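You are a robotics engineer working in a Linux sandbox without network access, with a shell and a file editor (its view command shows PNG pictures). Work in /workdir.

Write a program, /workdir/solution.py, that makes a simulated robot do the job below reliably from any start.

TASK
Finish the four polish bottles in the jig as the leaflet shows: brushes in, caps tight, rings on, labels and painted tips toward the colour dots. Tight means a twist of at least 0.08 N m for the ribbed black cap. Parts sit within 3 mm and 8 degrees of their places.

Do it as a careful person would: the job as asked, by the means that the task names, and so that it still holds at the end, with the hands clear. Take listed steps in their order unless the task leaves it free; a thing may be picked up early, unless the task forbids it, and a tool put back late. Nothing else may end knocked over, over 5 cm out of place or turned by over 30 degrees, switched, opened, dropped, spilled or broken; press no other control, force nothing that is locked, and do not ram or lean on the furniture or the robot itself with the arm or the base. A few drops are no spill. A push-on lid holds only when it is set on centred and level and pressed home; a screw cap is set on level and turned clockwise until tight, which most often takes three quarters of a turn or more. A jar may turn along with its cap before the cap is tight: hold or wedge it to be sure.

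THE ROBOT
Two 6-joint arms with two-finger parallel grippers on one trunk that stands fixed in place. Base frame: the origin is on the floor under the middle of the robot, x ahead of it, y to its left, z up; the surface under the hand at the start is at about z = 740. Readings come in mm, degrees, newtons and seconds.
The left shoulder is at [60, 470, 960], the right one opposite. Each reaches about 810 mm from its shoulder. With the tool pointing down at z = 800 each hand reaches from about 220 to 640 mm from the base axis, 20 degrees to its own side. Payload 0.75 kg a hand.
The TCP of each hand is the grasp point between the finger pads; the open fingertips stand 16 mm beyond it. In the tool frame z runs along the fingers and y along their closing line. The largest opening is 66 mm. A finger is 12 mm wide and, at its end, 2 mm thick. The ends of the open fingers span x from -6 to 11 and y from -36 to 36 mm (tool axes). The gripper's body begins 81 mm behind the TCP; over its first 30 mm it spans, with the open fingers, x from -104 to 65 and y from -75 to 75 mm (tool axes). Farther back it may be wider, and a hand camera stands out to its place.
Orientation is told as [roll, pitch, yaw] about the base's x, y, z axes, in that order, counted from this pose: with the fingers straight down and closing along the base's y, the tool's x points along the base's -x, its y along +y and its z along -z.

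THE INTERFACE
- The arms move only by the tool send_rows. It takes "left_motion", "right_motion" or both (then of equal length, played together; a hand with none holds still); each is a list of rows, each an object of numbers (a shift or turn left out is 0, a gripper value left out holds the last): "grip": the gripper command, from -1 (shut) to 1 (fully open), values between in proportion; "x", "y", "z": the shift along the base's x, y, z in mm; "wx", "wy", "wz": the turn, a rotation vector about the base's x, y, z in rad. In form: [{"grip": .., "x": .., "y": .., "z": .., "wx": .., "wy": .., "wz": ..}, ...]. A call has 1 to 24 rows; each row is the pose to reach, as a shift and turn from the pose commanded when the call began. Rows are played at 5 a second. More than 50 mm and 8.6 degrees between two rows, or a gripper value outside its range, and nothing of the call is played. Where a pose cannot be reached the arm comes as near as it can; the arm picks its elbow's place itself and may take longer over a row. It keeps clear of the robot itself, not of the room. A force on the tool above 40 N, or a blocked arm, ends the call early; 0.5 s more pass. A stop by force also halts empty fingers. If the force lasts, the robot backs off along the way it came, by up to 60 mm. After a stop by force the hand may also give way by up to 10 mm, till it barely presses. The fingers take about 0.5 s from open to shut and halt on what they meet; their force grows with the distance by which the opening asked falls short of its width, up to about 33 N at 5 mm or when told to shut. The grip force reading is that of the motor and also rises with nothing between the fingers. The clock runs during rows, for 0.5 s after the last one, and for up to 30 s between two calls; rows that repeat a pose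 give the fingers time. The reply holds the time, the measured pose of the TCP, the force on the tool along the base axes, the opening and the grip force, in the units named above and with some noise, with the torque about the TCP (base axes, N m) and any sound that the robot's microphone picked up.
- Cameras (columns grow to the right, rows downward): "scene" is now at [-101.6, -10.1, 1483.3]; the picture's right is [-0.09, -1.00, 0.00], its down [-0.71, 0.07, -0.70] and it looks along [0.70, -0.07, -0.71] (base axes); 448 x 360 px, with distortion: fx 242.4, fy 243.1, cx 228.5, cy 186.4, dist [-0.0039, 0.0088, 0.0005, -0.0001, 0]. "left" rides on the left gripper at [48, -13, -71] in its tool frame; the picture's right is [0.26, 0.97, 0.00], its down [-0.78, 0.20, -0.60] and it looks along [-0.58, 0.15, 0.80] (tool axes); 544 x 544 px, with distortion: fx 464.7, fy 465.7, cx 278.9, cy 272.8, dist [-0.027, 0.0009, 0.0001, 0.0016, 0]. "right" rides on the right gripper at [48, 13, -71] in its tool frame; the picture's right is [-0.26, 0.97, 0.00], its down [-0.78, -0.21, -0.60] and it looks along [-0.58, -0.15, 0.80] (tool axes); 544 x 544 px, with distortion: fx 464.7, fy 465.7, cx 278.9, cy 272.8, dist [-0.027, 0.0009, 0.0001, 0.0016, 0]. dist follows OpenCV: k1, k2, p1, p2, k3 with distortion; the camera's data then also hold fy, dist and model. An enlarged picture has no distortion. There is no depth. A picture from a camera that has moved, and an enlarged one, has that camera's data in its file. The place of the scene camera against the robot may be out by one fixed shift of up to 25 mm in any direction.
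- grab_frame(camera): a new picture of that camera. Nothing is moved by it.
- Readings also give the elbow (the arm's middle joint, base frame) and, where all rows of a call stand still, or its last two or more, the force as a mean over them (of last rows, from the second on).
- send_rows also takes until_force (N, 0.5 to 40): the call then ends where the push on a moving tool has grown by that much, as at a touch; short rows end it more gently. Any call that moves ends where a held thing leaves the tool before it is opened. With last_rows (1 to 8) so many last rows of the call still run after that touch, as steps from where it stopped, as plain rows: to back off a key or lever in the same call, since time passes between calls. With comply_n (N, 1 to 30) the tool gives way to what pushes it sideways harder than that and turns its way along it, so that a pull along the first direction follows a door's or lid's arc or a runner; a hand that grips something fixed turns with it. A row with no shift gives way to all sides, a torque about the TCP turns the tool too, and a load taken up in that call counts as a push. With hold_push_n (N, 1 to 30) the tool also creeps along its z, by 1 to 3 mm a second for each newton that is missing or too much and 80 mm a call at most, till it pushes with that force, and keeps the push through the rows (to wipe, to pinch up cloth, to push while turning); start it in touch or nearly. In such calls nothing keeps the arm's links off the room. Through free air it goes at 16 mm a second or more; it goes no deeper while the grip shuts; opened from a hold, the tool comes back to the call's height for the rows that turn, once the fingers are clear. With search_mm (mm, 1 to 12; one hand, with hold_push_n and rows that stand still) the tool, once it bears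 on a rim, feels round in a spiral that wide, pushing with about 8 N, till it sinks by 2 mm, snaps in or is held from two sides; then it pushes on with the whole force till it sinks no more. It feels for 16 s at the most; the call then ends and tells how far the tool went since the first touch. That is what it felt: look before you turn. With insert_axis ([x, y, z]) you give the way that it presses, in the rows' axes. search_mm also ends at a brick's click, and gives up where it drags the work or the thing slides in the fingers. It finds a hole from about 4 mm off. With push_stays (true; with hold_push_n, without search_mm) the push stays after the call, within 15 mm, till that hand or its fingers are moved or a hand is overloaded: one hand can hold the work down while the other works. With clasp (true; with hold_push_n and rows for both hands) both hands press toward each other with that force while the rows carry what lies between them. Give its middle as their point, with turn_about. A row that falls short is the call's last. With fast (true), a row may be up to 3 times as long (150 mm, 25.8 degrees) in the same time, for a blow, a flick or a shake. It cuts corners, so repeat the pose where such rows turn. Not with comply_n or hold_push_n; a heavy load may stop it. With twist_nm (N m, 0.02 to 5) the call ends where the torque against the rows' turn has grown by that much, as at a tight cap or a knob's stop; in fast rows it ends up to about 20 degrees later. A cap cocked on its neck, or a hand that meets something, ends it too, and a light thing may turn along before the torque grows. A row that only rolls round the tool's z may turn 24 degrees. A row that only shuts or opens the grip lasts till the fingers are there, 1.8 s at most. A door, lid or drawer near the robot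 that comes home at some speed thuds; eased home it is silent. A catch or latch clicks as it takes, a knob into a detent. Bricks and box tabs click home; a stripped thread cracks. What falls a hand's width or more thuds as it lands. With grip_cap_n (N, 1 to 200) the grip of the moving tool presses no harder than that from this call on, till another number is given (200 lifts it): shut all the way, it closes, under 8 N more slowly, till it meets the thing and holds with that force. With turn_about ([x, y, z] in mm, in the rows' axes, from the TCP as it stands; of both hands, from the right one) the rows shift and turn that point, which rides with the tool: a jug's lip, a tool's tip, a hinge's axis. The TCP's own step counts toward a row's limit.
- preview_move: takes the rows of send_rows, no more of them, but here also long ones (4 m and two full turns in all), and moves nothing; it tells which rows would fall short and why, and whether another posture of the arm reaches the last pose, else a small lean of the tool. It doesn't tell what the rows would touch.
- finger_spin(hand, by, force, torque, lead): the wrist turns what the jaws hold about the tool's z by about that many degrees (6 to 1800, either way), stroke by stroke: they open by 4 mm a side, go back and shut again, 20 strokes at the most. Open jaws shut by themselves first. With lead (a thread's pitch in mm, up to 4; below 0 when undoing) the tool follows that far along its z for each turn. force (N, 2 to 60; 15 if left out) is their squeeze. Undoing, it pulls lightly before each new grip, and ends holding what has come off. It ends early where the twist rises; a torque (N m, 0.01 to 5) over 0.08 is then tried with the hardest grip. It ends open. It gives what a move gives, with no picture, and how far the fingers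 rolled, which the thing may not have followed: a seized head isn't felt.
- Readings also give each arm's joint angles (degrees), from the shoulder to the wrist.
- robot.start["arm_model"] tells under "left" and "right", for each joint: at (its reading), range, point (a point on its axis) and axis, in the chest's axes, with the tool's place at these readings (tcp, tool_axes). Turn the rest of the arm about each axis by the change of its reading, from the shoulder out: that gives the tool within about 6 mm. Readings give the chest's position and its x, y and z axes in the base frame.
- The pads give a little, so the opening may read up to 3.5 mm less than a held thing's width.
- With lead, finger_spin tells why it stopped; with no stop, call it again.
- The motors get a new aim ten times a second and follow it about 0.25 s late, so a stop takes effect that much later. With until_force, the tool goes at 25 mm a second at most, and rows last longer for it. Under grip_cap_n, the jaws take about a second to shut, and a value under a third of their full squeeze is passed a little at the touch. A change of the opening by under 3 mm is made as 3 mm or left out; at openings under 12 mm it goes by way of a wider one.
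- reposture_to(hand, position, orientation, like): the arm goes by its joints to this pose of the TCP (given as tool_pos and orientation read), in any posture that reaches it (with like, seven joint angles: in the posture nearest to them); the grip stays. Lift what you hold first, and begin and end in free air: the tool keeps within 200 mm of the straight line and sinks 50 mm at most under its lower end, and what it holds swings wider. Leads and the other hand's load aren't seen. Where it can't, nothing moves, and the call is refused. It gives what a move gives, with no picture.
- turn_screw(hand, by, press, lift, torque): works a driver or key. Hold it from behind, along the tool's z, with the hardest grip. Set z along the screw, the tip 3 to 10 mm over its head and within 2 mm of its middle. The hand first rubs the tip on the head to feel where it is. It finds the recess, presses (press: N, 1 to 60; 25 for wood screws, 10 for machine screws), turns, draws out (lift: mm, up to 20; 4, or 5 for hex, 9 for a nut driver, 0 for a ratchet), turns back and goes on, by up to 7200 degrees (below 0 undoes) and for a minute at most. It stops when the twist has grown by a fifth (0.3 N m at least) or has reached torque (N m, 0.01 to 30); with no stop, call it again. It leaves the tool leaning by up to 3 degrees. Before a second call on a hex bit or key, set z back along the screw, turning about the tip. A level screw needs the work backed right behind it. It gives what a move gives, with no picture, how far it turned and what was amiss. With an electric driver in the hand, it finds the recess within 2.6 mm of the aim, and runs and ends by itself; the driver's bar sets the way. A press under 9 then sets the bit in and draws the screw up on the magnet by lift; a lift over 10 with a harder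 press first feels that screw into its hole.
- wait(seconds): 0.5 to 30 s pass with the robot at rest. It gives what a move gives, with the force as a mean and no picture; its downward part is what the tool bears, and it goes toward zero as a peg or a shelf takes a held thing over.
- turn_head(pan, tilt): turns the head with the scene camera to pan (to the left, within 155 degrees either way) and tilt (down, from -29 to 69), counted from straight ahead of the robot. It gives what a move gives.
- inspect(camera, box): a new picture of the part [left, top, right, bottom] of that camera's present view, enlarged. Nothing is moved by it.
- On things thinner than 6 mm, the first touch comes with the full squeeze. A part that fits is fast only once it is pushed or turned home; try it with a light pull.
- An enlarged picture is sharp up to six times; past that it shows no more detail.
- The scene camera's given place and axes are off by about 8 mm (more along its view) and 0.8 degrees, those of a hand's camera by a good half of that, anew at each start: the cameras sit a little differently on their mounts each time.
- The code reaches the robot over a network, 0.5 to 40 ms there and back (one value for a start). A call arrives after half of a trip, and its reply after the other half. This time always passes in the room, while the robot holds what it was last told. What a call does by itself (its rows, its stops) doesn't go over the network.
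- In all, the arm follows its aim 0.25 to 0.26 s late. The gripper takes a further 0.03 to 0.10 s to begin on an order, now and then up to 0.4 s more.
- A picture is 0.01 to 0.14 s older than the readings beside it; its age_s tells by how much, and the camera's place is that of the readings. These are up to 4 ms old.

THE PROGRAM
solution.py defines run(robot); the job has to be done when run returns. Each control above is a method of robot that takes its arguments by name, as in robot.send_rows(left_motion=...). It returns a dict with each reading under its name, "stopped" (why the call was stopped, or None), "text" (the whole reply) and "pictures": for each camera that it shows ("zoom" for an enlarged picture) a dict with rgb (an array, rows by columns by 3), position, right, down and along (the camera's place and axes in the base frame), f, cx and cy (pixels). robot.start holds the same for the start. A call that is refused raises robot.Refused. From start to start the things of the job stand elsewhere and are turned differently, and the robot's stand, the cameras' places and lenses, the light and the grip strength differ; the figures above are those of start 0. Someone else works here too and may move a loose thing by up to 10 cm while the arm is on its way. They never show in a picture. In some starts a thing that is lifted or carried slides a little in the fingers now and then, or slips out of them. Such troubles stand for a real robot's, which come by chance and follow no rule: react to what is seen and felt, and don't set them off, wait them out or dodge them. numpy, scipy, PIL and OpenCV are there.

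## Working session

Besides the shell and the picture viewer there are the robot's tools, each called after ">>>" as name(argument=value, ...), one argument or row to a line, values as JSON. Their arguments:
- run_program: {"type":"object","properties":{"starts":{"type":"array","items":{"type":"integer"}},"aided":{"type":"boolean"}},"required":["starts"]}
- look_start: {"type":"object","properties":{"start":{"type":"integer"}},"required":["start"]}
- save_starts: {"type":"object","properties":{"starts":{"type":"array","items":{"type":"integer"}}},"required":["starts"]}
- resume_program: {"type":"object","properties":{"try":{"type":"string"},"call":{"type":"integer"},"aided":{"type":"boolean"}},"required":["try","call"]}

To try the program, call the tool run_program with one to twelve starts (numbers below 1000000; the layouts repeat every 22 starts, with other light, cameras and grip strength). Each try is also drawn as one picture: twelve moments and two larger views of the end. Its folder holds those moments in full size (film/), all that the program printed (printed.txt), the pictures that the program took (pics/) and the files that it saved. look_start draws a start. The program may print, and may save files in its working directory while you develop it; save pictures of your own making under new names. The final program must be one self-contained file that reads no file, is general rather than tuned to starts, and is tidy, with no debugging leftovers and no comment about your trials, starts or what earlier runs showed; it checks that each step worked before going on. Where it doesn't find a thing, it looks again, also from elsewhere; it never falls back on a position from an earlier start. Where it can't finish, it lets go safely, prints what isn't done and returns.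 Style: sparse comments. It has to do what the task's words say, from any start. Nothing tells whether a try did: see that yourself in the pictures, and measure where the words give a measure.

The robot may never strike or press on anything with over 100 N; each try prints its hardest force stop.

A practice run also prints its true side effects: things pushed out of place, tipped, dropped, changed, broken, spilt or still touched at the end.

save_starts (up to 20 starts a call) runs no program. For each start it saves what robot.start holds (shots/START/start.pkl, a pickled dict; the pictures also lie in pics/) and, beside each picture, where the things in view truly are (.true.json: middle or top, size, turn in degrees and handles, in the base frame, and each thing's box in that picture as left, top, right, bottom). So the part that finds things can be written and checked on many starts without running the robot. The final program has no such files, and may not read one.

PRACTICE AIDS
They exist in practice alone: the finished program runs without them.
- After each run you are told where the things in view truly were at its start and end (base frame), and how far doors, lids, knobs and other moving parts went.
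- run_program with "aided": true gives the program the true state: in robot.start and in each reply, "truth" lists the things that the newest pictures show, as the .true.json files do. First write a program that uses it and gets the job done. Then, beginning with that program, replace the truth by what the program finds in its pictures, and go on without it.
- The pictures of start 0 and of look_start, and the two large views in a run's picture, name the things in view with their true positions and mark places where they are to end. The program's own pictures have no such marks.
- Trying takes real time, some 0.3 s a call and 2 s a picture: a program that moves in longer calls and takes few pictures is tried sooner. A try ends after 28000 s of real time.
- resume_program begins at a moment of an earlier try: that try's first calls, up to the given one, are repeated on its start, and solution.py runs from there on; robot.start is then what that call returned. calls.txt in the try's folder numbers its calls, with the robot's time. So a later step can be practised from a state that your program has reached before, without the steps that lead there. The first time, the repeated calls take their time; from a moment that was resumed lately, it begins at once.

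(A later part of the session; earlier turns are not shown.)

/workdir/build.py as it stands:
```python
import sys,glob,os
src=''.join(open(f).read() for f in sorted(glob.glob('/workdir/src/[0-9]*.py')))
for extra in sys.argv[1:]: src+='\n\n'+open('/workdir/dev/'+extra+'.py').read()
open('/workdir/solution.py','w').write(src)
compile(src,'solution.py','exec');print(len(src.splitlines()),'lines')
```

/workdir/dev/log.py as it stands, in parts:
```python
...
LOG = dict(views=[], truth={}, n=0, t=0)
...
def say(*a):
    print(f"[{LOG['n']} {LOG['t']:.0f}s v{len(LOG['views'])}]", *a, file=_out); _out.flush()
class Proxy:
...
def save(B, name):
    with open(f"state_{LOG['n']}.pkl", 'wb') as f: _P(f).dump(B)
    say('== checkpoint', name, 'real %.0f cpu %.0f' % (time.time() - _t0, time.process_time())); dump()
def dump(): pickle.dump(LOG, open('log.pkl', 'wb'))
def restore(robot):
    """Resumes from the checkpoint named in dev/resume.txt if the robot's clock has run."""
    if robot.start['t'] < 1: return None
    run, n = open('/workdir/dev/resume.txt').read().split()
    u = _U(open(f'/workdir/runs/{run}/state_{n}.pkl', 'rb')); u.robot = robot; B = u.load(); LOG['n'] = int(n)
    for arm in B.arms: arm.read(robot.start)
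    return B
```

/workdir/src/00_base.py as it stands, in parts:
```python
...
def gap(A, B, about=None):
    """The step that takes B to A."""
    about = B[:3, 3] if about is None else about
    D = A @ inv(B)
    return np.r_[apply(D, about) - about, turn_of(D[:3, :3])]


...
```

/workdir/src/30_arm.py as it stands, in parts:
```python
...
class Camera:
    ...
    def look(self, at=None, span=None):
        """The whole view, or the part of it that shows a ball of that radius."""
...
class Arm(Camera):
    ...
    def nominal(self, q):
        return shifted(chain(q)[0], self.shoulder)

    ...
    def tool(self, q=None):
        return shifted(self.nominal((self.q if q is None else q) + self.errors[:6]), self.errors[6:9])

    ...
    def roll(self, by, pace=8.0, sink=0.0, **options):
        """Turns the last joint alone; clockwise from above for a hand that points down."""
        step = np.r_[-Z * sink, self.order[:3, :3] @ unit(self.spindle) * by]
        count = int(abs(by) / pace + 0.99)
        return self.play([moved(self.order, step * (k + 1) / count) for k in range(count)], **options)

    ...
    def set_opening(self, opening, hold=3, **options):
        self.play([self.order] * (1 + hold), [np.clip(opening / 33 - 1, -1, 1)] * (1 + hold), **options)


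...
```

```bash
cd /workdir && ls runs/027_start1/state*; cat > dev/t2.py <<'E'
def run(robot):
    robot=Proxy(robot);B=restore(robot)
    try:
        arm=B.right;slot=0
        def note(tag):
            arm.look(arm.tool()[:3,3],10)
            c=[t for t in LOG['last'] if 'ribbed' in t['name'] and t['centre'][2]>790];b=[(t['yaw'],t['centre'][2]) for t in LOG['last'] if 'pink bottle' in t['name'] or 'jig' in t['name']]
            say(tag,'q5 %.1f lag %.2f'%(arm.q[5],gap(arm.order,arm.nominal(arm.q))[3:]@arm.tool()[:3,2]),'at',arm.tool()[:3,3],'F',arm.reply['right_contact_force'],'M',arm.reply['right_moment'],'o',arm.opening,[(t['centre'],t['yaw'],t['tilt']) for t in c],b)
        arm.roll(240,8,sink=2);note('turn')
        arm.set_opening(34,2);note('open');arm.roll(-240);note('back');arm.set_opening(0,3);note('shut');save(B,'third')
        n=0
        for i in range(34):
            arm.roll(10,5,sink=.08);note('turn')
            n+=arm.reply['right_moment'][2]>.3
            if n>3 or arm.q[5]>160: break
    except Exception: traceback.print_exc()
    dump()
E
echo "027_start1 539" > dev/resume.txt; python3 build.py log trace t2
```

```text
runs/027_start1/state_539.pkl
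2009 lines
```

>>> resume_program(
  try="027_start1",
  call=539,
  aided=true,
)

```text
start 1: the program ran to its end; ended at 888 s after 72 calls; force stops 0; side effects: pb cap1 is still touched; picture: runs/028_start1/film.png
truly, at the start (base frame, mm): capping jig middle [538.0, 131.0, 752.0], turned 13.0 degrees; square pink bottle middle [609.0, 272.0, 772.0], turned -90.0 degrees; pink swatch ring middle [542.0, 348.0, 753.0], turned -90.0 degrees; square teal bottle middle [477.0, 272.0, 772.0], turned -90.0 degrees; bottle brush middle [543.0, -209.0, 778.0], turned -90.0 degrees; teal swatch ring middle [686.0, 369.0, 753.0], turned 0.0 degrees; square purple bottle middle [669.0, 243.0, 772.0], turned -24.0 degrees; bottle brush middle [609.0, -209.0, 778.0], turned -90.0 degrees; purple swatch ring middle [476.0, 348.0, 753.0], turned -90.0 degrees; square orange bottle middle [543.0, 272.0, 772.0], turned -90.0 degrees; bottle brush middle [675.0, -209.0, 778.0], turned -90.0 degrees; orange swatch ring middle [608.0, 348.0, 753.0], turned -90.0 degrees; ribbed black cap middle [496.0, -156.0, 754.0], turned 46.0 degrees; ribbed black cap middle [427.0, -161.0, 750.0], turned 153.0 degrees; ribbed black cap middle [459.0, -339.0, 750.0], turned -56.0 degrees; ribbed black cap middle [498.0, -295.0, 758.0], turned 150.0 degrees
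truly, at the end (base frame, mm): capping jig middle [368.0, -41.0, 752.0], turned 52.0 degrees; square pink bottle middle [299.0, -124.0, 773.0], turned 50.0 degrees; pink swatch ring middle [542.0, 348.0, 753.0], turned -90.0 degrees; square teal bottle middle [344.0, -68.0, 773.0], turned 52.0 degrees; teal swatch ring middle [686.0, 369.0, 753.0], turned 0.0 degrees; square purple bottle middle [388.0, -11.0, 773.0], turned 52.0 degrees; purple swatch ring middle [476.0, 348.0, 753.0], turned -90.0 degrees; square orange bottle middle [433.0, 46.0, 773.0], turned 52.0 degrees; orange swatch ring middle [608.0, 348.0, 753.0], turned -90.0 degrees; ribbed black cap middle [300.0, -124.0, 805.0], turned -59.0 degrees; ribbed black cap middle [459.0, -339.0, 750.0], turned -56.0 degrees; brush board middle [573.0, -248.0, 765.0], turned -89.0 degrees; bottle board middle [576.0, 310.0, 744.0], turned -90.0 degrees; black powder jar middle [446.0, -490.0, 761.0], turned -90.0 degrees; yellow powder jar middle [511.0, -490.0, 761.0], turned -90.0 degrees
```

```bash
cd /workdir && W=420 ./lg | sed 's/\.0\([],)]\)/\1/g; s/^\[[0-9]* [0-9]*s v[0-9]*\]//'
```

```text
## 028_start1
 turn q5 92.2 lag 0.16 at [ 293.65 -124.2 818.25] F [-1, -2.9, 1.9] M [0.2, -0.11, 0.07] o 18.8 [([299, -123, 808], -110, 1)] [(52, 752), (52, 774)]
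 open q5 92.3 lag 0.06 at [ 292.55 -124.31 818.46] F [0.2, -0.3, 2.4] M [-0.07, 0.03, 0.07] o 34.0 [([299, -124, 807], -110, 0)] [(52, 752), (52, 773)]
 back q5 -146.5 lag -0.82 at [ 291.51 -123.52 817.08] F [1.6, 0.5, 0.9] M [0.05, 0.02, -0.17] o 34.0 [([299, -124, 807], -110, 0)] [(52, 752), (52, 773)]
 shut q5 -146.8 lag -0.42 at [ 291.52 -123.83 817. ] F [0.9, 0.9, 2.1] M [-0.14, 0.08, -0.07] o 18.8 [([299, -123, 807], -110, 0)] [(52, 752), (52, 773)]
 == checkpoint third real 15 cpu 1
 turn q5 -137.6 lag 0.16 at [ 291.4 -124.44 817.34] F [-2.2, -3.9, 1.2] M [0.18, -0.06, 0.09] o 18.8 [([299, -124, 807], -119, 0)] [(52, 752), (51, 773)]
 turn q5 -127.8 lag 0.35 at [ 291.6 -124.03 817.31] F [-0.2, -2.1, 1.8] M [-0.05, 0.08, 0.11] o 18.8 [([299, -124, 807], -129, 0)] [(52, 752), (49, 773)]
 turn q5 -117.8 lag 0.32 at [ 291.76 -123.72 817.07] F [0.5, 1.9, 1.3] M [-0.12, 0.12, 0.11] o 18.8 [([299, -124, 807], -139, 0)] [(52, 752), (49, 773)]
 turn q5 -107.9 lag 0.40 at [ 291.66 -123.62 817.18] F [0.4, 0.3, 1.5] M [-0.06, -0.06, 0.15] o 18.8 [([299, -124, 807], -149, 0)] [(52, 752), (50, 773)]
 turn q5 -98.1 lag 0.58 at [ 291.56 -123.32 817.06] F [0.7, 0, 1.1] M [-0.04, -0.07, 0.16] o 18.8 [([299, -124, 807], -159, 1)] [(52, 752), (50, 773)]
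 turn q5 -87.9 lag 0.37 at [ 291.06 -123.22 817.07] F [0.4, -0.5, 1.5] M [-0.06, 0.01, 0.1] o 18.8 [([299, -124, 807], -169, 1)] [(52, 752), (51, 773)]
 turn q5 -77.7 lag 0.26 at [ 291.16 -123.31 817.05] F [-0.5, -1.4, 1.1] M [0.17, -0.09, 0.1] o 18.8 [([299, -124, 807], -179, 1)] [(52, 752), (52, 773)]
 turn q5 -68.0 lag 0.56 at [ 291.28 -123.12 817.26] F [-1.4, -3.5, -0.6] M [0.2, -0.17, 0.14] o 18.8 [([299, -124, 807], 171, 1)] [(52, 752), (52, 774)]
 turn q5 -58.1 lag 0.56 at [ 291.54 -122.91 817.33] F [-2.6, -4.1, 0.2] M [0.21, -0.31, 0.14] o 18.8 [([299, -124, 807], 161, 1)] [(52, 752), (52, 774)]
 turn q5 -47.9 lag 0.37 at [ 291.64 -122.51 817.12] F [1.3, 0.8, 2.9] M [0, 0.02, 0.11] o 18.8 [([299, -124, 807], 151, 1)] [(52, 752), (52, 774)]
 turn q5 -38.0 lag 0.39 at [ 291.82 -122.5 817.11] F [-2, -2.6, -0.8] M [0.1, -0.22, 0.16] o 18.8 [([298, -124, 807], 141, 1)] [(52, 752), (52, 774)]
 turn q5 -28.3 lag 0.81 at [ 291.95 -122.41 817.12] F [-0.1, 0.4, 0.6] M [0, -0.11, 0.13] o 18.8 [([298, -124, 807], 132, 1)] [(52, 752), (52, 774)]
 turn q5 -18.2 lag 0.63 at [ 292.24 -122.5 817.2 ] F [1.1, -0.1, 1.8] M [0.04, -0.12, 0.15] o 18.8 [([298, -124, 807], 121, 1)] [(52, 752), (52, 774)]
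 turn q5 -8.0 lag 0.45 at [ 292.53 -122.6 817.21] F [0.7, -0.8, 0.3] M [0.07, -0.24, 0.18] o 18.8 [([299, -124, 807], 111, 1)] [(52, 752), (52, 774)]
 turn q5 2.1 lag 0.37 at [ 292.73 -122.7 817.11] F [3, 1, 0.6] M [0.04, -0.01, 0.09] o 18.8 [([299, -124, 807], 101, 1)] [(52, 752), (52, 774)]
 turn q5 12.2 lag 0.18 at [ 293.02 -122.99 817.11] F [0.1, -1.1, 0.6] M [0.12, -0.21, 0.1] o 18.8 [([299, -124, 807], 91, 1)] [(52, 752), (52, 774)]
 turn q5 22.0 lag 0.28 at [ 293.2 -123.19 817.01] F [1.6, -1.8, 1] M [0.17, -0.16, 0.09] o 18.8 [([299, -124, 807], 81, 1)] [(52, 752), (52, 774)]
 turn q5 32.1 lag 0.37 at [ 293.34 -123.29 817.02] F [-0.4, -1.5, 0.4] M [0.13, -0.27, 0.17] o 18.8 [([299, -124, 807], 71, 1)] [(52, 752), (52, 774)]
 turn q5 41.9 lag 0.45 at [ 293.52 -123.5 817.03] F [0.4, -1.9, 0.8] M [0.1, -0.21, 0.09] o 18.8 [([299, -123, 807], 61, 1)] [(52, 752), (52, 774)]
 turn q5 52.4 lag 0.03 at [ 293.62 -123.59 816.42] F [1.6, 1.5, 1] M [0.03, -0.11, 0.16] o 18.8 [([299, -124, 807], 51, 1)] [(52, 752), (52, 774)]
 turn q5 62.2 lag 0.21 at [ 293.61 -123.79 816.42] F [0.9, 0, 0.2] M [0.11, -0.23, 0.1] o 18.8 [([299, -124, 807], 41, 1)] [(52, 752), (52, 774)]
 turn q5 72.4 lag -0.11 at [ 293.69 -123.99 816.13] F [0.2, -2.1, 0.7] M [0.14, -0.1, 0.1] o 18.8 [([299, -124, 806], 31, 1)] [(52, 752), (52, 774)]
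 turn q5 82.2 lag -0.03 at [ 293.67 -124.28 815.93] F [-0.7, -2.8, 0.8] M [0.17, -0.18, 0.04] o 18.8 [([299, -124, 806], 21, 1)] [(52, 752), (52, 773)]
 turn q5 91.7 lag 0.45 at [ 293.75 -124.28 815.81] F [4, 1.4, 1.6] M [-0.17, -0.07, 0.15] o 18.8 [([299, -123, 806], 11, 1)] [(52, 752), (52, 773)]
 turn q5 102.5 lag -0.16 at [ 293.88 -124.17 815.41] F [4.6, 2.9, 3.9] M [-0.1, 0.09, 0.12] o 18.8 [([299, -123, 805], 1, 0)] [(52, 752), (52, 773)]
 turn q5 112.0 lag 0.35 at [ 293.41 -124.69 815.46] F [1.6, -1.2, 3.4] M [-0.14, -0.08, 0.21] o 18.8 [([299, -124, 805], -9, 1)] [(52, 752), (52, 773)]
 turn q5 122.1 lag 0.16 at [ 293.57 -124.38 815.23] F [2.1, 0.9, 1.9] M [-0.17, -0.01, 0.16] o 18.8 [([299, -123, 805], -19, 1)] [(52, 752), (52, 773)]
 turn q5 132.0 lag 0.37 at [ 293.4 -124.69 815.25] F [3.4, 2.6, 3] M [-0.15, -0.05, 0.13] o 18.8 [([299, -124, 805], -29, 1)] [(52, 752), (51, 773)]
 turn q5 142.1 lag 0.20 at [ 293.49 -124.59 815.15] F [3, 2.7, 1.5] M [-0.14, 0.05, 0.11] o 18.8 [([300, -123, 805], -39, 0)] [(52, 752), (51, 773)]
 turn q5 152.5 lag 0.02 at [ 293.13 -124.79 815.07] F [1.7, 0.3, 1.8] M [-0.1, 0.08, 0.09] o 18.8 [([300, -123, 805], -49, 0)] [(52, 752), (50, 773)]
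 turn q5 162.4 lag -0.05 at [ 292.9 -125. 815.08] F [0.6, -0.9, -0.3] M [0.16, -0.09, 0.07] o 18.8 [([300, -124, 805], -59, 1)] [(52, 752), (50, 773)]
```

```bash
cd /workdir; ls; wc -l src/*.py dev/*.py; cat build.py; ls runs | tail -20
```

```text
build.py
dev
layouts.txt
lg
m1.png
m2.png
mont.py
pics
runs
shots
solution.py
src
start0
vw
   175 src/00_base.py
   183 src/10_shapes.py
   237 src/20_vision.py
   209 src/25_find.py
   280 src/30_arm.py
    89 src/40_space.py
   208 src/45_grasps.py
   264 src/50_bench.py
   243 src/60_job.py
    17 dev/a1.py
    41 dev/a2.py
    47 dev/a3.py
    13 dev/a4.py
    50 dev/a5.py
    27 dev/a6.py
    19 dev/a7.py
     9 dev/a8.py
    30 dev/b1.py
    55 dev/b2.py
    30 dev/b3.py
    21 dev/c1.py
    10 dev/c2.py
     9 dev/c3.py
    12 dev/c4.py
     5 dev/c5.py
    37 dev/collect.py
    45 dev/common.py
    13 dev/d1.py
    26 dev/d2.py
    18 dev/d3.py
    16 dev/e1.py
    12 dev/e2.py
    13 dev/e3.py
    22 dev/e4.py
    30 dev/kin.py
    61 dev/log.py
    20 dev/plot.py
    19 dev/t1.py
    17 dev/t2.py
    17 dev/t3.py
    37 dev/trace.py
    58 dev/vis0.py
    38 dev/x0.py
  2782 total
import sys,glob,os
src=''.join(open(f).read() for f in sorted(glob.glob('/workdir/src/[0-9]*.py')))
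for extra in sys.argv[1:]: src+='\n\n'+open('/workdir/dev/'+extra+'.py').read()
open('/workdir/solution.py','w').write(src)
compile(src,'solution.py','exec');print(len(src.splitlines()),'lines')
012_start21
013_start21
014_start21
015_start21
016_start20
017_start1
017_start13
018_start1
018_start13
019_start1
020_start1
021_start1
022_start1
023_start1
024_start1
025_start1
025_start13
026_start1
027_start1
028_start1
```

```bash
cd /workdir; cat src/00_base.py src/10_shapes.py src/20_vision.py
```

```text
"""Finish four polish bottles in the jig: bottles, brushes, caps, rings.

Lengths are in mm, angles in degrees, poses are 4 x 4 matrices in the base frame.
"""
import functools
import itertools
import os

for _name in ("OMP_NUM_THREADS", "OPENBLAS_NUM_THREADS"):
    os.environ.setdefault(_name, "1")

import cv2
import numpy as np
from scipy.linalg import block_diag
from scipy.spatial import ConvexHull
from scipy.spatial.transform import Rotation

cv2.setNumThreads(1)

TABLE = 740.0
COLOURS = ("pink", "teal", "purple", "orange")
X, Y, Z = np.eye(3)


class Trouble(Exception):
    """A step did not work and has to be planned again."""


# ---------------------------------------------------------------- geometry

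def norm(v):
    return np.linalg.norm(v, axis=-1)


def unit(v):
    return v / np.maximum(norm(v), 1e-9)[..., None]


def turn(vec):
    return cv2.Rodrigues(np.radians(np.asarray(vec, float)))[0]


def turn_of(R):
    return np.degrees(Rotation.from_matrix(R).as_rotvec())


def angle(a, b):
    return np.degrees(np.arccos(np.clip(np.sum(unit(a) * unit(b), -1), -1, 1)))


def heading(v):
    return np.degrees(np.arctan2(v[..., 1], v[..., 0]))


def wrap(a, period=360):
    return (a + period / 2) % period - period / 2


def pose(p=(0, 0, 0), R=None):
    T = np.eye(4)
    T[:3, 3] = p
    if R is not None:
        T[:3, :3] = R
    return T


def flat(x, y, z, yaw):
    return pose((x, y, z), turn(Z * yaw))


def inv(T):
    return pose(-T[:3, :3].T @ T[:3, 3], T[:3, :3].T)


def apply(T, points):
    return np.asarray(points, float) @ T[:3, :3].T + T[:3, 3]


def shifted(T, d):
    T = T.copy()
    T[..., :3, 3] += d
    return T


def moved(T, step, about=None):
    """T after a shift step[:3] and a turn step[3:] about a point."""
    about = T[:3, 3] if about is None else about
    R = turn(step[3:])
    return pose(R @ (T[:3, 3] - about) + about + step[:3], R @ T[:3, :3])


def gap(A, B, about=None):
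    """The step that takes B to A."""
    about = B[:3, 3] if about is None else about
    D = A @ inv(B)
    return np.r_[apply(D, about) - about, turn_of(D[:3, :3])]


def screws(axes, through, about):
    """Motion of a point for one degree about each axis, as columns."""
    axes = np.asarray(axes, float)
    return np.hstack([np.radians(np.cross(axes, about - np.asarray(through))), axes]).T


def slides(axes):
    axes = np.asarray(axes, float)
    return np.hstack([axes, 0 * axes]).T


def frame_with_z(z, x_hint=X):
    z = unit(np.asarray(z, float))
    x = x_hint - z * (x_hint @ z)
    x = unit(x if norm(x) > 1e-3 else np.cross(Y, z))
    return np.stack([x, np.cross(z, x), z], 1)


def grid(*axes):
    return np.stack(np.meshgrid(*axes, indexing="ij"), -1).reshape(-1, len(axes)).astype(float)


def spread(*sigmas):
    return np.diag(np.square(np.array(sigmas, float)))


# -------------------------------------------------------------- kinematics

DOWN = np.diag([-1.0, 1.0, -1.0])
UPPER_ARM = np.array([59.55, 0.0, 300.0])
FOREARM, HAND = 300.0, 199.7
JOINT_LOW = np.array([-170, -95, 24, -100, 14, -166.0])
JOINT_HIGH = np.array([170, 67, 170, 100, 119, 166.0])


def chain(q):
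    """Tool pose, joint places and joint axes, counted from the shoulder."""
    R1 = turn(Z * q[0])
    R2 = R1 @ turn(Y * q[1])
    R3 = R2 @ turn(Y * q[2])
    R4 = R3 @ turn(Z * q[3])
    R5 = R4 @ turn(Y * q[4])
    R6 = R5 @ turn(Z * q[5])
    elbow = R2 @ UPPER_ARM
    wrist = elbow + FOREARM * R3[:, 2]
    places = np.array([0 * Z, 0 * Z, elbow, wrist, wrist, wrist])
    axes = np.array([Z, R1[:, 1], R1[:, 1], R3[:, 2], R4[:, 1], R5[:, 2]])
    return pose(wrist + HAND * R6[:, 2], R6), places, axes


def joints_for(T):
    """Joint angles for one or many tool poses; NaN where out of reach."""
    R = T[..., :3, :3]
    w = T[..., :3, 3] - HAND * R[..., 2]
    a = norm(UPPER_ARM)
    c = (norm(w) ** 2 - a * a - FOREARM ** 2) / (2 * a * FOREARM)
    bend = np.arccos(np.where(np.abs(c) <= 1, c, np.nan))
    crank = np.arctan2(UPPER_ARM[0], UPPER_ARM[2])
    q0 = np.arctan2(w[..., 1], w[..., 0])
    q1 = (np.arctan2(norm(w[..., :2]), w[..., 2]) - crank
          - np.arctan2(FOREARM * np.sin(bend), a + FOREARM * np.cos(bend)))
    q2 = bend + crank
    c0, s0, c1, s1 = np.cos(q0), np.sin(q0), np.cos(q1 + q2), np.sin(q1 + q2)
    M = np.stack([np.stack([c0 * c1, s0 * c1, -s1], -1), np.stack([-s0, c0, 0 * c0], -1),
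                  np.stack([c0 * s1, s0 * s1, c1], -1)], -2) @ R
    return np.degrees(np.stack([q0, q1, q2, np.arctan2(M[..., 1, 2], M[..., 0, 2]),
                                np.arccos(np.clip(M[..., 2, 2], -1, 1)),
                                np.arctan2(M[..., 2, 1], -M[..., 2, 0])], -1))


def within_limits(q):
    return np.all((q >= JOINT_LOW) & (q <= JOINT_HIGH), -1)


def aim(azimuth, tilt=0.0, roll=0.0):
    """Tool axes that lean from straight down toward an azimuth."""
    return turn(Z * azimuth) @ turn(-Y * tilt) @ DOWN @ turn(Z * roll)


# ------------------------------------------------------------------ shapes

def circle(r, z, n=32, centre=(0, 0)):
    a = np.arange(n) * 2 * np.pi / n
    return np.stack([centre[0] + r * np.cos(a), centre[1] + r * np.sin(a), np.full(n, float(z))], 1)


def lathe(*profile):
    return np.vstack([circle(r, z) for r, z in profile])


def block(xs, ys, zs, rounding=0.0):
    if not rounding:
        return grid(xs, ys, zs)
    lats = np.radians([0, 30, 60, 90])
    ball = np.vstack([circle(np.cos(a), np.sin(a), 16)[:5] for a in lats])
    sides = grid(*[(-1, 1)] * 3)
    cores = grid(xs, ys, zs) - rounding * sides
    return np.unique(np.round(cores[:, None] + rounding * ball * sides[:, None], 3).reshape(-1, 3), axis=0)


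def skin(xs, ys, zs, step):
    points = grid(*[np.linspace(a, b, int((b - a) / step) + 2) for a, b in (xs, ys, zs)])
    return points[np.any((points == points.min(0)) | (points == points.max(0)), 1)]


FACETS = unit(np.vstack([circle(1, 0, 16), circle(1, 1, 8), circle(1, -1, 8), Z, -Z]))


class Solid:
    """A convex piece: its corner points, its bounding planes and its tone. A rooted one has no underside."""

    def __init__(self, points, tone=None, traced=True, rooted=False):
        self.points, self.tone, self.traced = np.asarray(points, float), tone, traced
        own = ConvexHull(self.points).equations[:, :3] if len(points) <= 16 else np.zeros((0, 3))
        self.normals = np.unique(np.round(np.vstack([own, FACETS]), 4), axis=0)
        self.normals = self.normals[(self.normals[:, 2] > -0.1) | (not rooted)]
        self.extent = (self.points @ self.normals.T).max(0)
        self.centre = (self.points.min(0) + self.points.max(0)) / 2
        self.radius = norm(self.points - self.centre).max()

    def distance(self, points):
        return (points @ self.normals.T - self.extent).max(-1)

    def surface(self, step=5.0):
        """Points spread over its faces."""
        spans = zip(self.points.min(0), self.points.max(0))
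        rays = skin(*spans, step) - self.points.mean(0)
        slope = np.maximum(rays @ self.normals.T, 1e-9)
        return self.points.mean(0) + rays * ((self.extent - self.points.mean(0) @ self.normals.T) / slope).min(1)[:, None]

    def entry(self, origin, rays, grow=0.0):
        """How far along each ray it enters the solid; infinite if it misses."""
        slope = rays @ self.normals.T
        at = (self.extent + grow - origin @ self.normals.T) / np.where(np.abs(slope) < 1e-9, 1e-9, slope)
        enter = np.where(slope < 0, at, 0).max(-1)
        return np.where(enter < np.where(slope >= 0, at, np.inf).min(-1), enter, np.inf)


class Mark:
    """A closed line on a face, with the tone to its left; a bore's rim shows only through its window."""

    def __init__(self, points, facing=Z, tone=None, step=2.0, window=None):
        points = np.asarray(points, float)
        sides = np.roll(points, -1, 0) - points
        counts = np.maximum(1, np.round(norm(sides) / step)).astype(int)
        self.points = np.vstack([p + s * ((np.arange(n) + 0.5) / n)[:, None]
                                 for p, s, n in zip(points, sides, counts)])
        self.along = np.repeat(unit(sides), counts, 0)
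        self.facing, self.tone, self.window = np.asarray(facing, float), tone, window


class Shape:
    """Solids and marks, with the attitudes in which the thing may be found."""

    def __init__(self, name, solids, marks=(), step=1.5, attitudes=()):
        self.name, self.solids, self.marks, self.step = name, solids, list(marks), step
        self.attitudes, self.tone = attitudes, solids[0].tone
        self.points = np.vstack([s.points for s in solids])
        self.radius = norm(self.points).max()
        self.surface = np.vstack([solid.surface() for solid in solids]) if len(attitudes) else self.points


class Body:
    """A shape with its pose and the covariance of that pose."""

    def __init__(self, shape, T, cov=None):
        self.shape, self.T = shape, T
        self.cov = spread(5, 5, 5, 5, 5, 5) if cov is None else cov

    @property
    def at(self):
        return self.T[:3, 3]


def square(x, y, a, b, z):
    return [(x - a, y - b, z), (x + a, y - b, z), (x + a, y + b, z), (x - a, y + b, z)]


JIG_TOP = TABLE + 25
POCKET_DEPTH = 16.0
POCKETS = np.array([((i - 1.5) * 72, 3, 0) for i in range(4)])
DOTS = POCKETS + (-18, -26, 0)
JIG = Shape("jig", [Solid(block((-150, 150), (-33, 33), (-25, 0)), traced=False, rooted=True)],
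            [Mark(square(0, 0, 150, 33, 0), step=5)]
            + [Mark(square(x, y, 14.85, 14.85, 0), step=3.3) for x, y, _ in POCKETS]
            + [Mark(circle(6.9, 0, 20, dot), tone=colour) for dot, colour in zip(DOTS, COLOURS)])


def attitudes(*groups):
    return np.array([turn(Z * azimuth) @ turn(Y * tilt) @ turn(Z * spin)
                     for tilts, azimuths, spins in groups for tilt, azimuth, spin in grid(tilts, azimuths, spins)])


def around(step, end=360):
    return np.arange(0, end, step)


BOTTLE_ATTITUDES = attitudes(([0], around(10, 90), [0]), ([90], around(12), [0]),
                             ([22, 48, 70], around(20), [0, 30, 60]))
RING_ATTITUDES = attitudes(([0, 180], around(15), [0]), ([25], around(60), around(20)),
                           ([90], around(20), [-70, 70]))
LABEL = np.array([(-10, -14.2, -6.6), (10, -14.2, -6.6), (10, -14.2, 7.4), (-10, -14.2, 7.4)])


def bottle(colour, labelled=False):
    """The label is on its -y face."""
    solids = [Solid(block((-14, 14), (-14, 14), (-24, 12), 3), colour), Solid(lathe((6.2, 12.5), (6.2, 24)), "white")]
    marks = [Mark(circle(4.2, 24, 16))] + [Mark(LABEL, -Y, "white")] * labelled
    return Shape("bottle", solids, marks, attitudes=BOTTLE_ATTITUDES)


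def ring(colour):
    """The painted tip points along -y."""
    edge = ((5.4, -14), (6.3, -16.5), (6.8, -20), (6.5, -29), (5.1, -32.4), (2.7, -35.2), (0.6, -36.6), (0, -14))
    nail = [(side * x, y, 5.4 - 3.4 * (x / 6.8) ** 2) for x, y in edge for side in (-1, 1)]
    marks = [Mark(circle(10.9, z)[::-1], tone=colour, window=(10.9, -z)) for z in (-5, 5)]
    return Shape("ring", [Solid(lathe((14, -5), (14, 5)), colour), Solid(nail, colour)], marks,
                 attitudes=RING_ATTITUDES)


CAP = Shape("cap", [Solid(lathe((9.9, -18), (9.9, 15.4), (8.9, 18)), "black")],
            [Mark(circle(8.9, 18, 16)), Mark(circle(6.6, -18, 16)[::-1], -Z, "black")],
            attitudes=attitudes(([0], [0], [0]), ([90], around(10, 180), [0]), ([68], around(20), [0])))
BRUSH = Shape("brush", [Solid(lathe((4.5, 14.1), (4.5, 25), (3.75, 26)), "white"),
                        Solid(lathe((6, 12.6), (6, 14.1)), "white"),
                        Solid(lathe((3.7, 12.6), (3.7, 9.6), (1.5, 5.6)), "white"),
                        Solid(lathe((1.5, 5.6), (1.5, -14.4)), "white"),
                        Solid(lathe((1.5, -14.4), (2.4, -22.7), (1.5, -26)), "black")],
              step=1.0, attitudes=attitudes(([85], around(8), [0])))
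BOTTLE_BOARD = Shape("board", [Solid(block((-135, 135), (-75, 75), (-8, 0), 1), "wood", rooted=True)], step=6)
BRUSH_BOARD = Shape("board", [Solid(block((-135, 135), (-70, 70), (-8, 0), 1), "wood", rooted=True),
                              Solid(block((-125, 125), (21, 51), (0, 42)), "wood", traced=False)],
                    [Mark(square(0, 36, 125, 15, 42), step=6)], step=6)
RACK_HOLES = np.array([(x, 36, 29.4) for x in (-99, -33, 33, 99)])


def finger(side, opening):
    h = opening / 2
    corners = np.vstack([grid((-1.6, 8.4), (h, h + 1.8), (16,)), grid((-28.6, 28), (h + 7.5,), (-60,)),
                         grid((-25, 23.6), (h + 35.3,), (-60,))])
    return corners * (1, side, 1)


def fingers(opening):
    return Shape("fingers", [Solid(finger(side, opening), "black") for side in (-1, 1)])


HAND_BODY = np.vstack([skin((-30, 30), (-78, 78), (-105, -78), 24), skin((40, 68), (-27, 27), (-100, -70), 24),
                       skin((-115, -30), (-27, 27), (-145, -100), 30), circle(42, -150, 8), circle(42, -210, 8)])


def finger_points(opening):
    points = []
    for side in (-1, 1):
        tip, root = finger(side, opening).reshape(2, 2, 2, 3)
        root = root.swapaxes(0, 1)
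        for z in (16, 11, 6, 0, -7, -15, -24, -35, -48, -60):
            back, front = tip + (root - tip) * (16 - z) / 76
            points += [back + (front - back) * k for k in np.linspace(0, 1, 4)]
    return np.vstack(points)


# ------------------------------------------------------------------ vision

def ramp(value, low, high):
    return np.clip((value - low) / (high - low), 0, 1)


def white_balance(rgb):
    """Channel gains that give the plain surroundings one and the same warm grey."""
    pixels = np.float32(rgb[::3, ::3]).reshape(-1, 3)
    top = pixels.max(1)
    plain = pixels[(top > 0.6 * np.percentile(top, 85)) & (pixels.min(1) > 0.7 * top)]
    return np.float32((1, 0.95, 0.93)) / np.median(plain / plain[:, :1], 0)


class View:
    """An undistorted picture with the pose of its camera."""

    def __init__(self, rgb, f, centre, T, screens=(), slop=1.5):
        self.image = np.float32(rgb) * np.float32(160 / max(np.percentile(rgb[::4, ::4].max(2), 85), 60))
        self.f, self.centre, self.T, self.screens = f, np.array(centre, float), T, list(screens)
        self.size = np.array(rgb.shape[1::-1])
        self.slop, self.tones = slop, {}

    @property
    def eye(self):
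        return self.T[:3, 3]

    def renew(self):
        """Takes over what has been learnt about the camera's place since."""
        change = self.camera.place(self.q) @ inv(self.T)
        for body in [self] + self.screens:
            body.T = change @ body.T

    def project(self, points):
        p = (points - self.eye) @ self.T[:3, :3]
        return self.f * p[..., :2] / np.maximum(p[..., 2:], 1.0) + self.centre

    def rays(self, uv):
        uv = np.asarray(uv, float)
        return unit(np.concatenate([(uv - self.centre) / self.f, np.ones_like(uv[..., :1])], -1)) @ self.T[:3, :3].T

    def on_level(self, uv, z):
        rays = self.rays(uv)
        return self.eye + rays * ((z - self.eye[2]) / np.minimum(rays[..., 2], -1e-3))[..., None]

    def scale(self, point):
        """Pixels for a millimetre at that place."""
        return self.f / np.maximum((point - self.eye) @ self.T[:3, 2], 1.0)

    def shows(self, uv, border=3):
        return np.all((uv >= border) & (uv < self.size - border), -1)

    def tone(self, name):
        """For each pixel, how well it matches a tone, from 0 to 1."""
        if not self.tones:
            self.smooth = cv2.GaussianBlur(self.image, (0, 0), 0.8)
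            self.tones["hsv"] = cv2.split(cv2.cvtColor(self.smooth, cv2.COLOR_RGB2HSV))
        if name not in self.tones:
            self.tones[name] = np.float32(tone_match(name, *self.tones["hsv"]))
        return self.tones[name]

    def blobs(self, name, least, known=(), thick=1):
        """Middles and areas of the patches of a tone, leaving out thin lines and the known clouds of points."""
        mask = np.uint8(self.tone(name) > 0.5)
        for points in known:
            stamp(mask, self.project(points.mean(0) + (points - points.mean(0)) * 1.15), 0)
        if thick > 1:
            mask = cv2.morphologyEx(mask, cv2.MORPH_CLOSE, np.ones((thick // 2, thick // 2)))
            mask = cv2.morphologyEx(mask, cv2.MORPH_OPEN, cv2.getStructuringElement(cv2.MORPH_ELLIPSE, (thick, thick)))
        _, _, stats, centres = cv2.connectedComponentsWithStats(mask)
        keep = np.flatnonzero(stats[1:, 4] >= least) + 1
        return centres[keep], stats[keep, 4]


def stamp(canvas, uv, value):
    cv2.fillConvexPoly(canvas, np.int32(np.round(cv2.convexHull(np.float32(uv)) * 8)), value, shift=3)


def tone_match(name, hue, sat, value):
    def band(middle, width):
        return ramp(np.abs(wrap(hue - middle)), width + 4, width - 4)

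    if name == "black":
        return ramp(value + sat * value, 125, 85)
    if name == "white":
        return ramp(sat, 0.35, 0.2) * ramp(value, 60, 100)
    lit = ramp(sat * value, 8, 20)
    if name == "pink":
        return band(335, 22) * ramp(sat, 0.22, 0.34) * lit
    if name == "teal":
        return band(178, 30) * ramp(sat, 0.22, 0.38) * lit
    if name == "purple":
        return band(275, 28) * ramp(sat, 0.25, 0.4) * lit
    if name == "orange":
        return band(12, 14) * ramp(sat, 0.58, 0.7) * lit
    return band(33, 10) * ramp(sat, 0.28, 0.4) * lit


def sample(image, uv):
    uv = np.float32(uv)
    return cv2.remap(image, uv[..., 0], uv[..., 1], cv2.INTER_LINEAR, borderMode=cv2.BORDER_REPLICATE)


def hidden(eye, points, bodies, tones=None, skip=None, grow=1.5):
    """Which points lie behind one of the bodies, or before one of their own tone."""
    reach = norm(points - eye)
    rays = (points - eye) / reach[:, None]
    out = np.zeros(len(points), bool)
    for body in bodies:
        origin, local = apply(inv(body.T), eye), rays @ body.T[:3, :3]
        for solid in body.shape.solids:
            to = solid.centre - origin
            near = np.flatnonzero(to @ to - (local @ to) ** 2 < (solid.radius + grow) ** 2)
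            if skip is not None:
                near = near[skip[near] != id(solid)]
            if len(near):
                entry = solid.entry(origin, local[near], grow)
                out[near] |= entry < reach[near] - 2 * grow - 0.5
                if tones is not None and solid.tone:
                    out[near] |= np.isfinite(entry) & (tones[near] == solid.tone)
    return out


def outline(view, shape, T, others=()):
    """Points on the visible edges of a shape, their outward normals in the picture, their tones."""
    pieces = []
    for solid in shape.solids:
        if solid.traced:
            points = apply(T, solid.points)
            uv = view.project(points)
            loop = cv2.convexHull(np.float32(uv), returnPoints=False)[:, 0]
            loop = np.r_[loop, loop[0]]
            run = np.r_[0, np.cumsum(norm(np.diff(uv[loop], axis=0)) + 1e-6)]
            count = int(np.clip(run[-1] / view.scale(points.mean(0)) / shape.step, 12, 160))
            at = np.interp((np.arange(count) + 0.5) / count * run[-1], run, np.arange(len(run)))
            a, b = points[loop[at.astype(int)]], points[loop[at.astype(int) + 1]]
            pieces.append((a + (b - a) * (at % 1)[:, None], unit(b - a), solid.tone, id(solid)))
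    for mark in shape.marks:
        rays = unit(apply(inv(T), view.eye) - mark.points)
        rise = rays @ mark.facing
        keep = rise > 0.15
        if mark.window:
            radius, level = mark.window
            keep = norm((mark.points * rays[:, 2:] + rays * (level - mark.points[:, 2:]))[:, :2]) < radius * abs(rise)
        along = -mark.along * np.sign(rise)[:, None] @ T[:3, :3].T
        pieces.append((apply(T, mark.points[keep]), along[keep], mark.tone, id(shape.solids[0]) if mark.window else 0))
    counts = [len(piece[0]) for piece in pieces]
    points, along = (np.vstack([piece[i] for piece in pieces]) for i in (0, 1))
    tones = np.repeat(np.array([piece[2] for piece in pieces], object), counts)
    owners = np.repeat([piece[3] for piece in pieces], counts)
    uv = view.project(points)
    normals = unit(view.project(points + 0.1 * along) - uv)[:, ::-1] * (1, -1)
    keep = view.shows(uv) & ~hidden(view.eye, points, others, tones)
    traced = owners != 0
    if len(shape.solids) > 1:
        keep &= ~hidden(view.eye, points, [Body(shape, T)], np.where(traced, tones, None), owners, 0.1)
    return points[keep], normals[keep], tones[keep]


def find_edges(view, uv, normals, tones, radius):
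    """Offset along each normal to the likeliest edge, and how clear that edge is."""
    view.tone("black")
    pitch = max(0.5, radius / 12, min(radius, 5) / 4)
    steps = np.arange(-radius - 5 * pitch, radius + 5.1 * pitch, pitch)
    line = uv[:, None] + normals[:, None] * steps[:, None]
    aside = normals[:, None, ::-1] * (1.5, -1.5)
    profile = sum(sample(view.smooth, line + k * aside) for k in (-1, 0, 1)) / 3
    slope = norm(profile[:, 2:] - profile[:, :-2]) / np.sqrt(2 * pitch)
    before, here, after = slope[:, 3:-5], slope[:, 4:-4], slope[:, 5:-3]
    clear = ramp(here, 1.2, 6) * ((here >= before) & (here > after))
    for tone in set(tones) - {None}:
        rows = tones == tone
        match = profile[rows].max(2) if tone == "black" else sample(view.tone(tone), line[rows])
        inside = (match[:, :-10] + match[:, 2:-8]) / 2
        outside = (match[:, 8:-2] + match[:, 10:]) / 2
        if tone == "black":
            clear[rows] *= ramp(inside / (outside + 5), 0.95, 0.7) * ramp(inside, 135, 95)
        else:
            least = 0.8 * inside if tone == "white" else 0.5 * (1 - outside)
            clear[rows] *= np.maximum(ramp(inside - outside, 0, 0.5), least)
    offsets = steps[5:-5]
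    best = (clear * np.minimum(here, 40) ** 0.3 * np.exp(-(offsets / radius) ** 2)).argmax(1)
    a, b, c, clear = (m[np.arange(len(uv)), best] for m in (before, here, after, clear))
    return offsets[best] + pitch * np.clip((a - c) / np.minimum(2 * (a - 2 * b + c), -1e-6), -1, 1), clear


def pixel_motion(view, points, normals, about):
    """How far points move along their normals in the picture for each part of a step."""
    p = (points - view.eye) @ view.T[:3, :3]
    g = np.c_[normals, -np.sum(normals * p[:, :2], 1) / p[:, 2]] * (view.f / p[:, 2:]) @ view.T[:3, :3].T
    return np.hstack([g, np.radians(np.cross(points - about, g))])


class Fit:
    """A shape drawn onto the edges in pictures, starting from a guess with its covariance.

    The pose is the one that the first picture shows; each other camera may be off a little.
    """

    def __init__(self, views, shape, guess, cov, others=(), reach=4.0, start=None):
        self.shape, self.T, self.cov = shape, guess if start is None else start, cov
        self.score, self.count = 0.0, 0
        prior = np.linalg.inv(block_diag(cov, *[spread(*[view.slop] * 3, 0.3, 0.3, 0.3) for view in views[1:]]))
        slips = np.zeros((len(views), 6))
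        for stage in np.geomspace(reach, 0.6, int(2.5 + 2 * np.log(reach / 0.6))):
            traces = [self.trace(view, moved(self.T, slip), stage, others) for view, slip in zip(views, slips)]
            counts = [len(trace[0]) for trace in traces]
            if counts[0] < 10:
                return
            points, motion, offset, clear = (np.concatenate(column) for column in zip(*traces))
            source = np.repeat(np.arange(len(views)), counts)
            J = np.hstack([motion] + [motion * (source == i)[:, None] for i in range(1, len(views))])
            drift = np.r_[gap(self.T, guess, self.T[:3, 3]), slips[1:].ravel()]
            step = np.zeros(len(prior))
            for width in (0.4, 0.25, 0.15, 0.15):
                weight = 11 * clear / (1 + ((offset - J @ step) / width) ** 2)
                info = (J.T * weight) @ J
                step = np.linalg.solve(info + prior, (J.T * weight) @ offset - prior @ drift)
            self.T = moved(self.T, step[:6])
            slips[1:] += step[6:].reshape(-1, 6)
        self.good = clear / (1 + ((offset - J @ step) / 0.5) ** 4)
        self.scores = [self.good[source == i].sum() / max(count, 1) for i, count in enumerate(counts)]
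        self.score, self.count = self.good.sum() / (len(points) + 2), counts[0]
        self.info, self.cov = info[:6, :6], np.linalg.inv(info + prior)[:6, :6]
        self.poses = [moved(self.T, slip) for slip in slips]
        self.points, self.source = points, source

    def trace(self, view, T, reach, others):
        """Edge points, how they move and how far off they are, in units of the search radius."""
        points, normals, tones = outline(view, self.shape, T, view.screens + list(others))
        if not len(points):
            return points, np.zeros((0, 6)), np.zeros(0), np.zeros(0)
        radius = max(2.0, reach * view.scale(T[:3, 3]))
        offset, clear = find_edges(view, view.project(points), normals, tones, radius)
        return points, pixel_motion(view, points, normals, T[:3, 3]) / radius, offset / radius, clear
```

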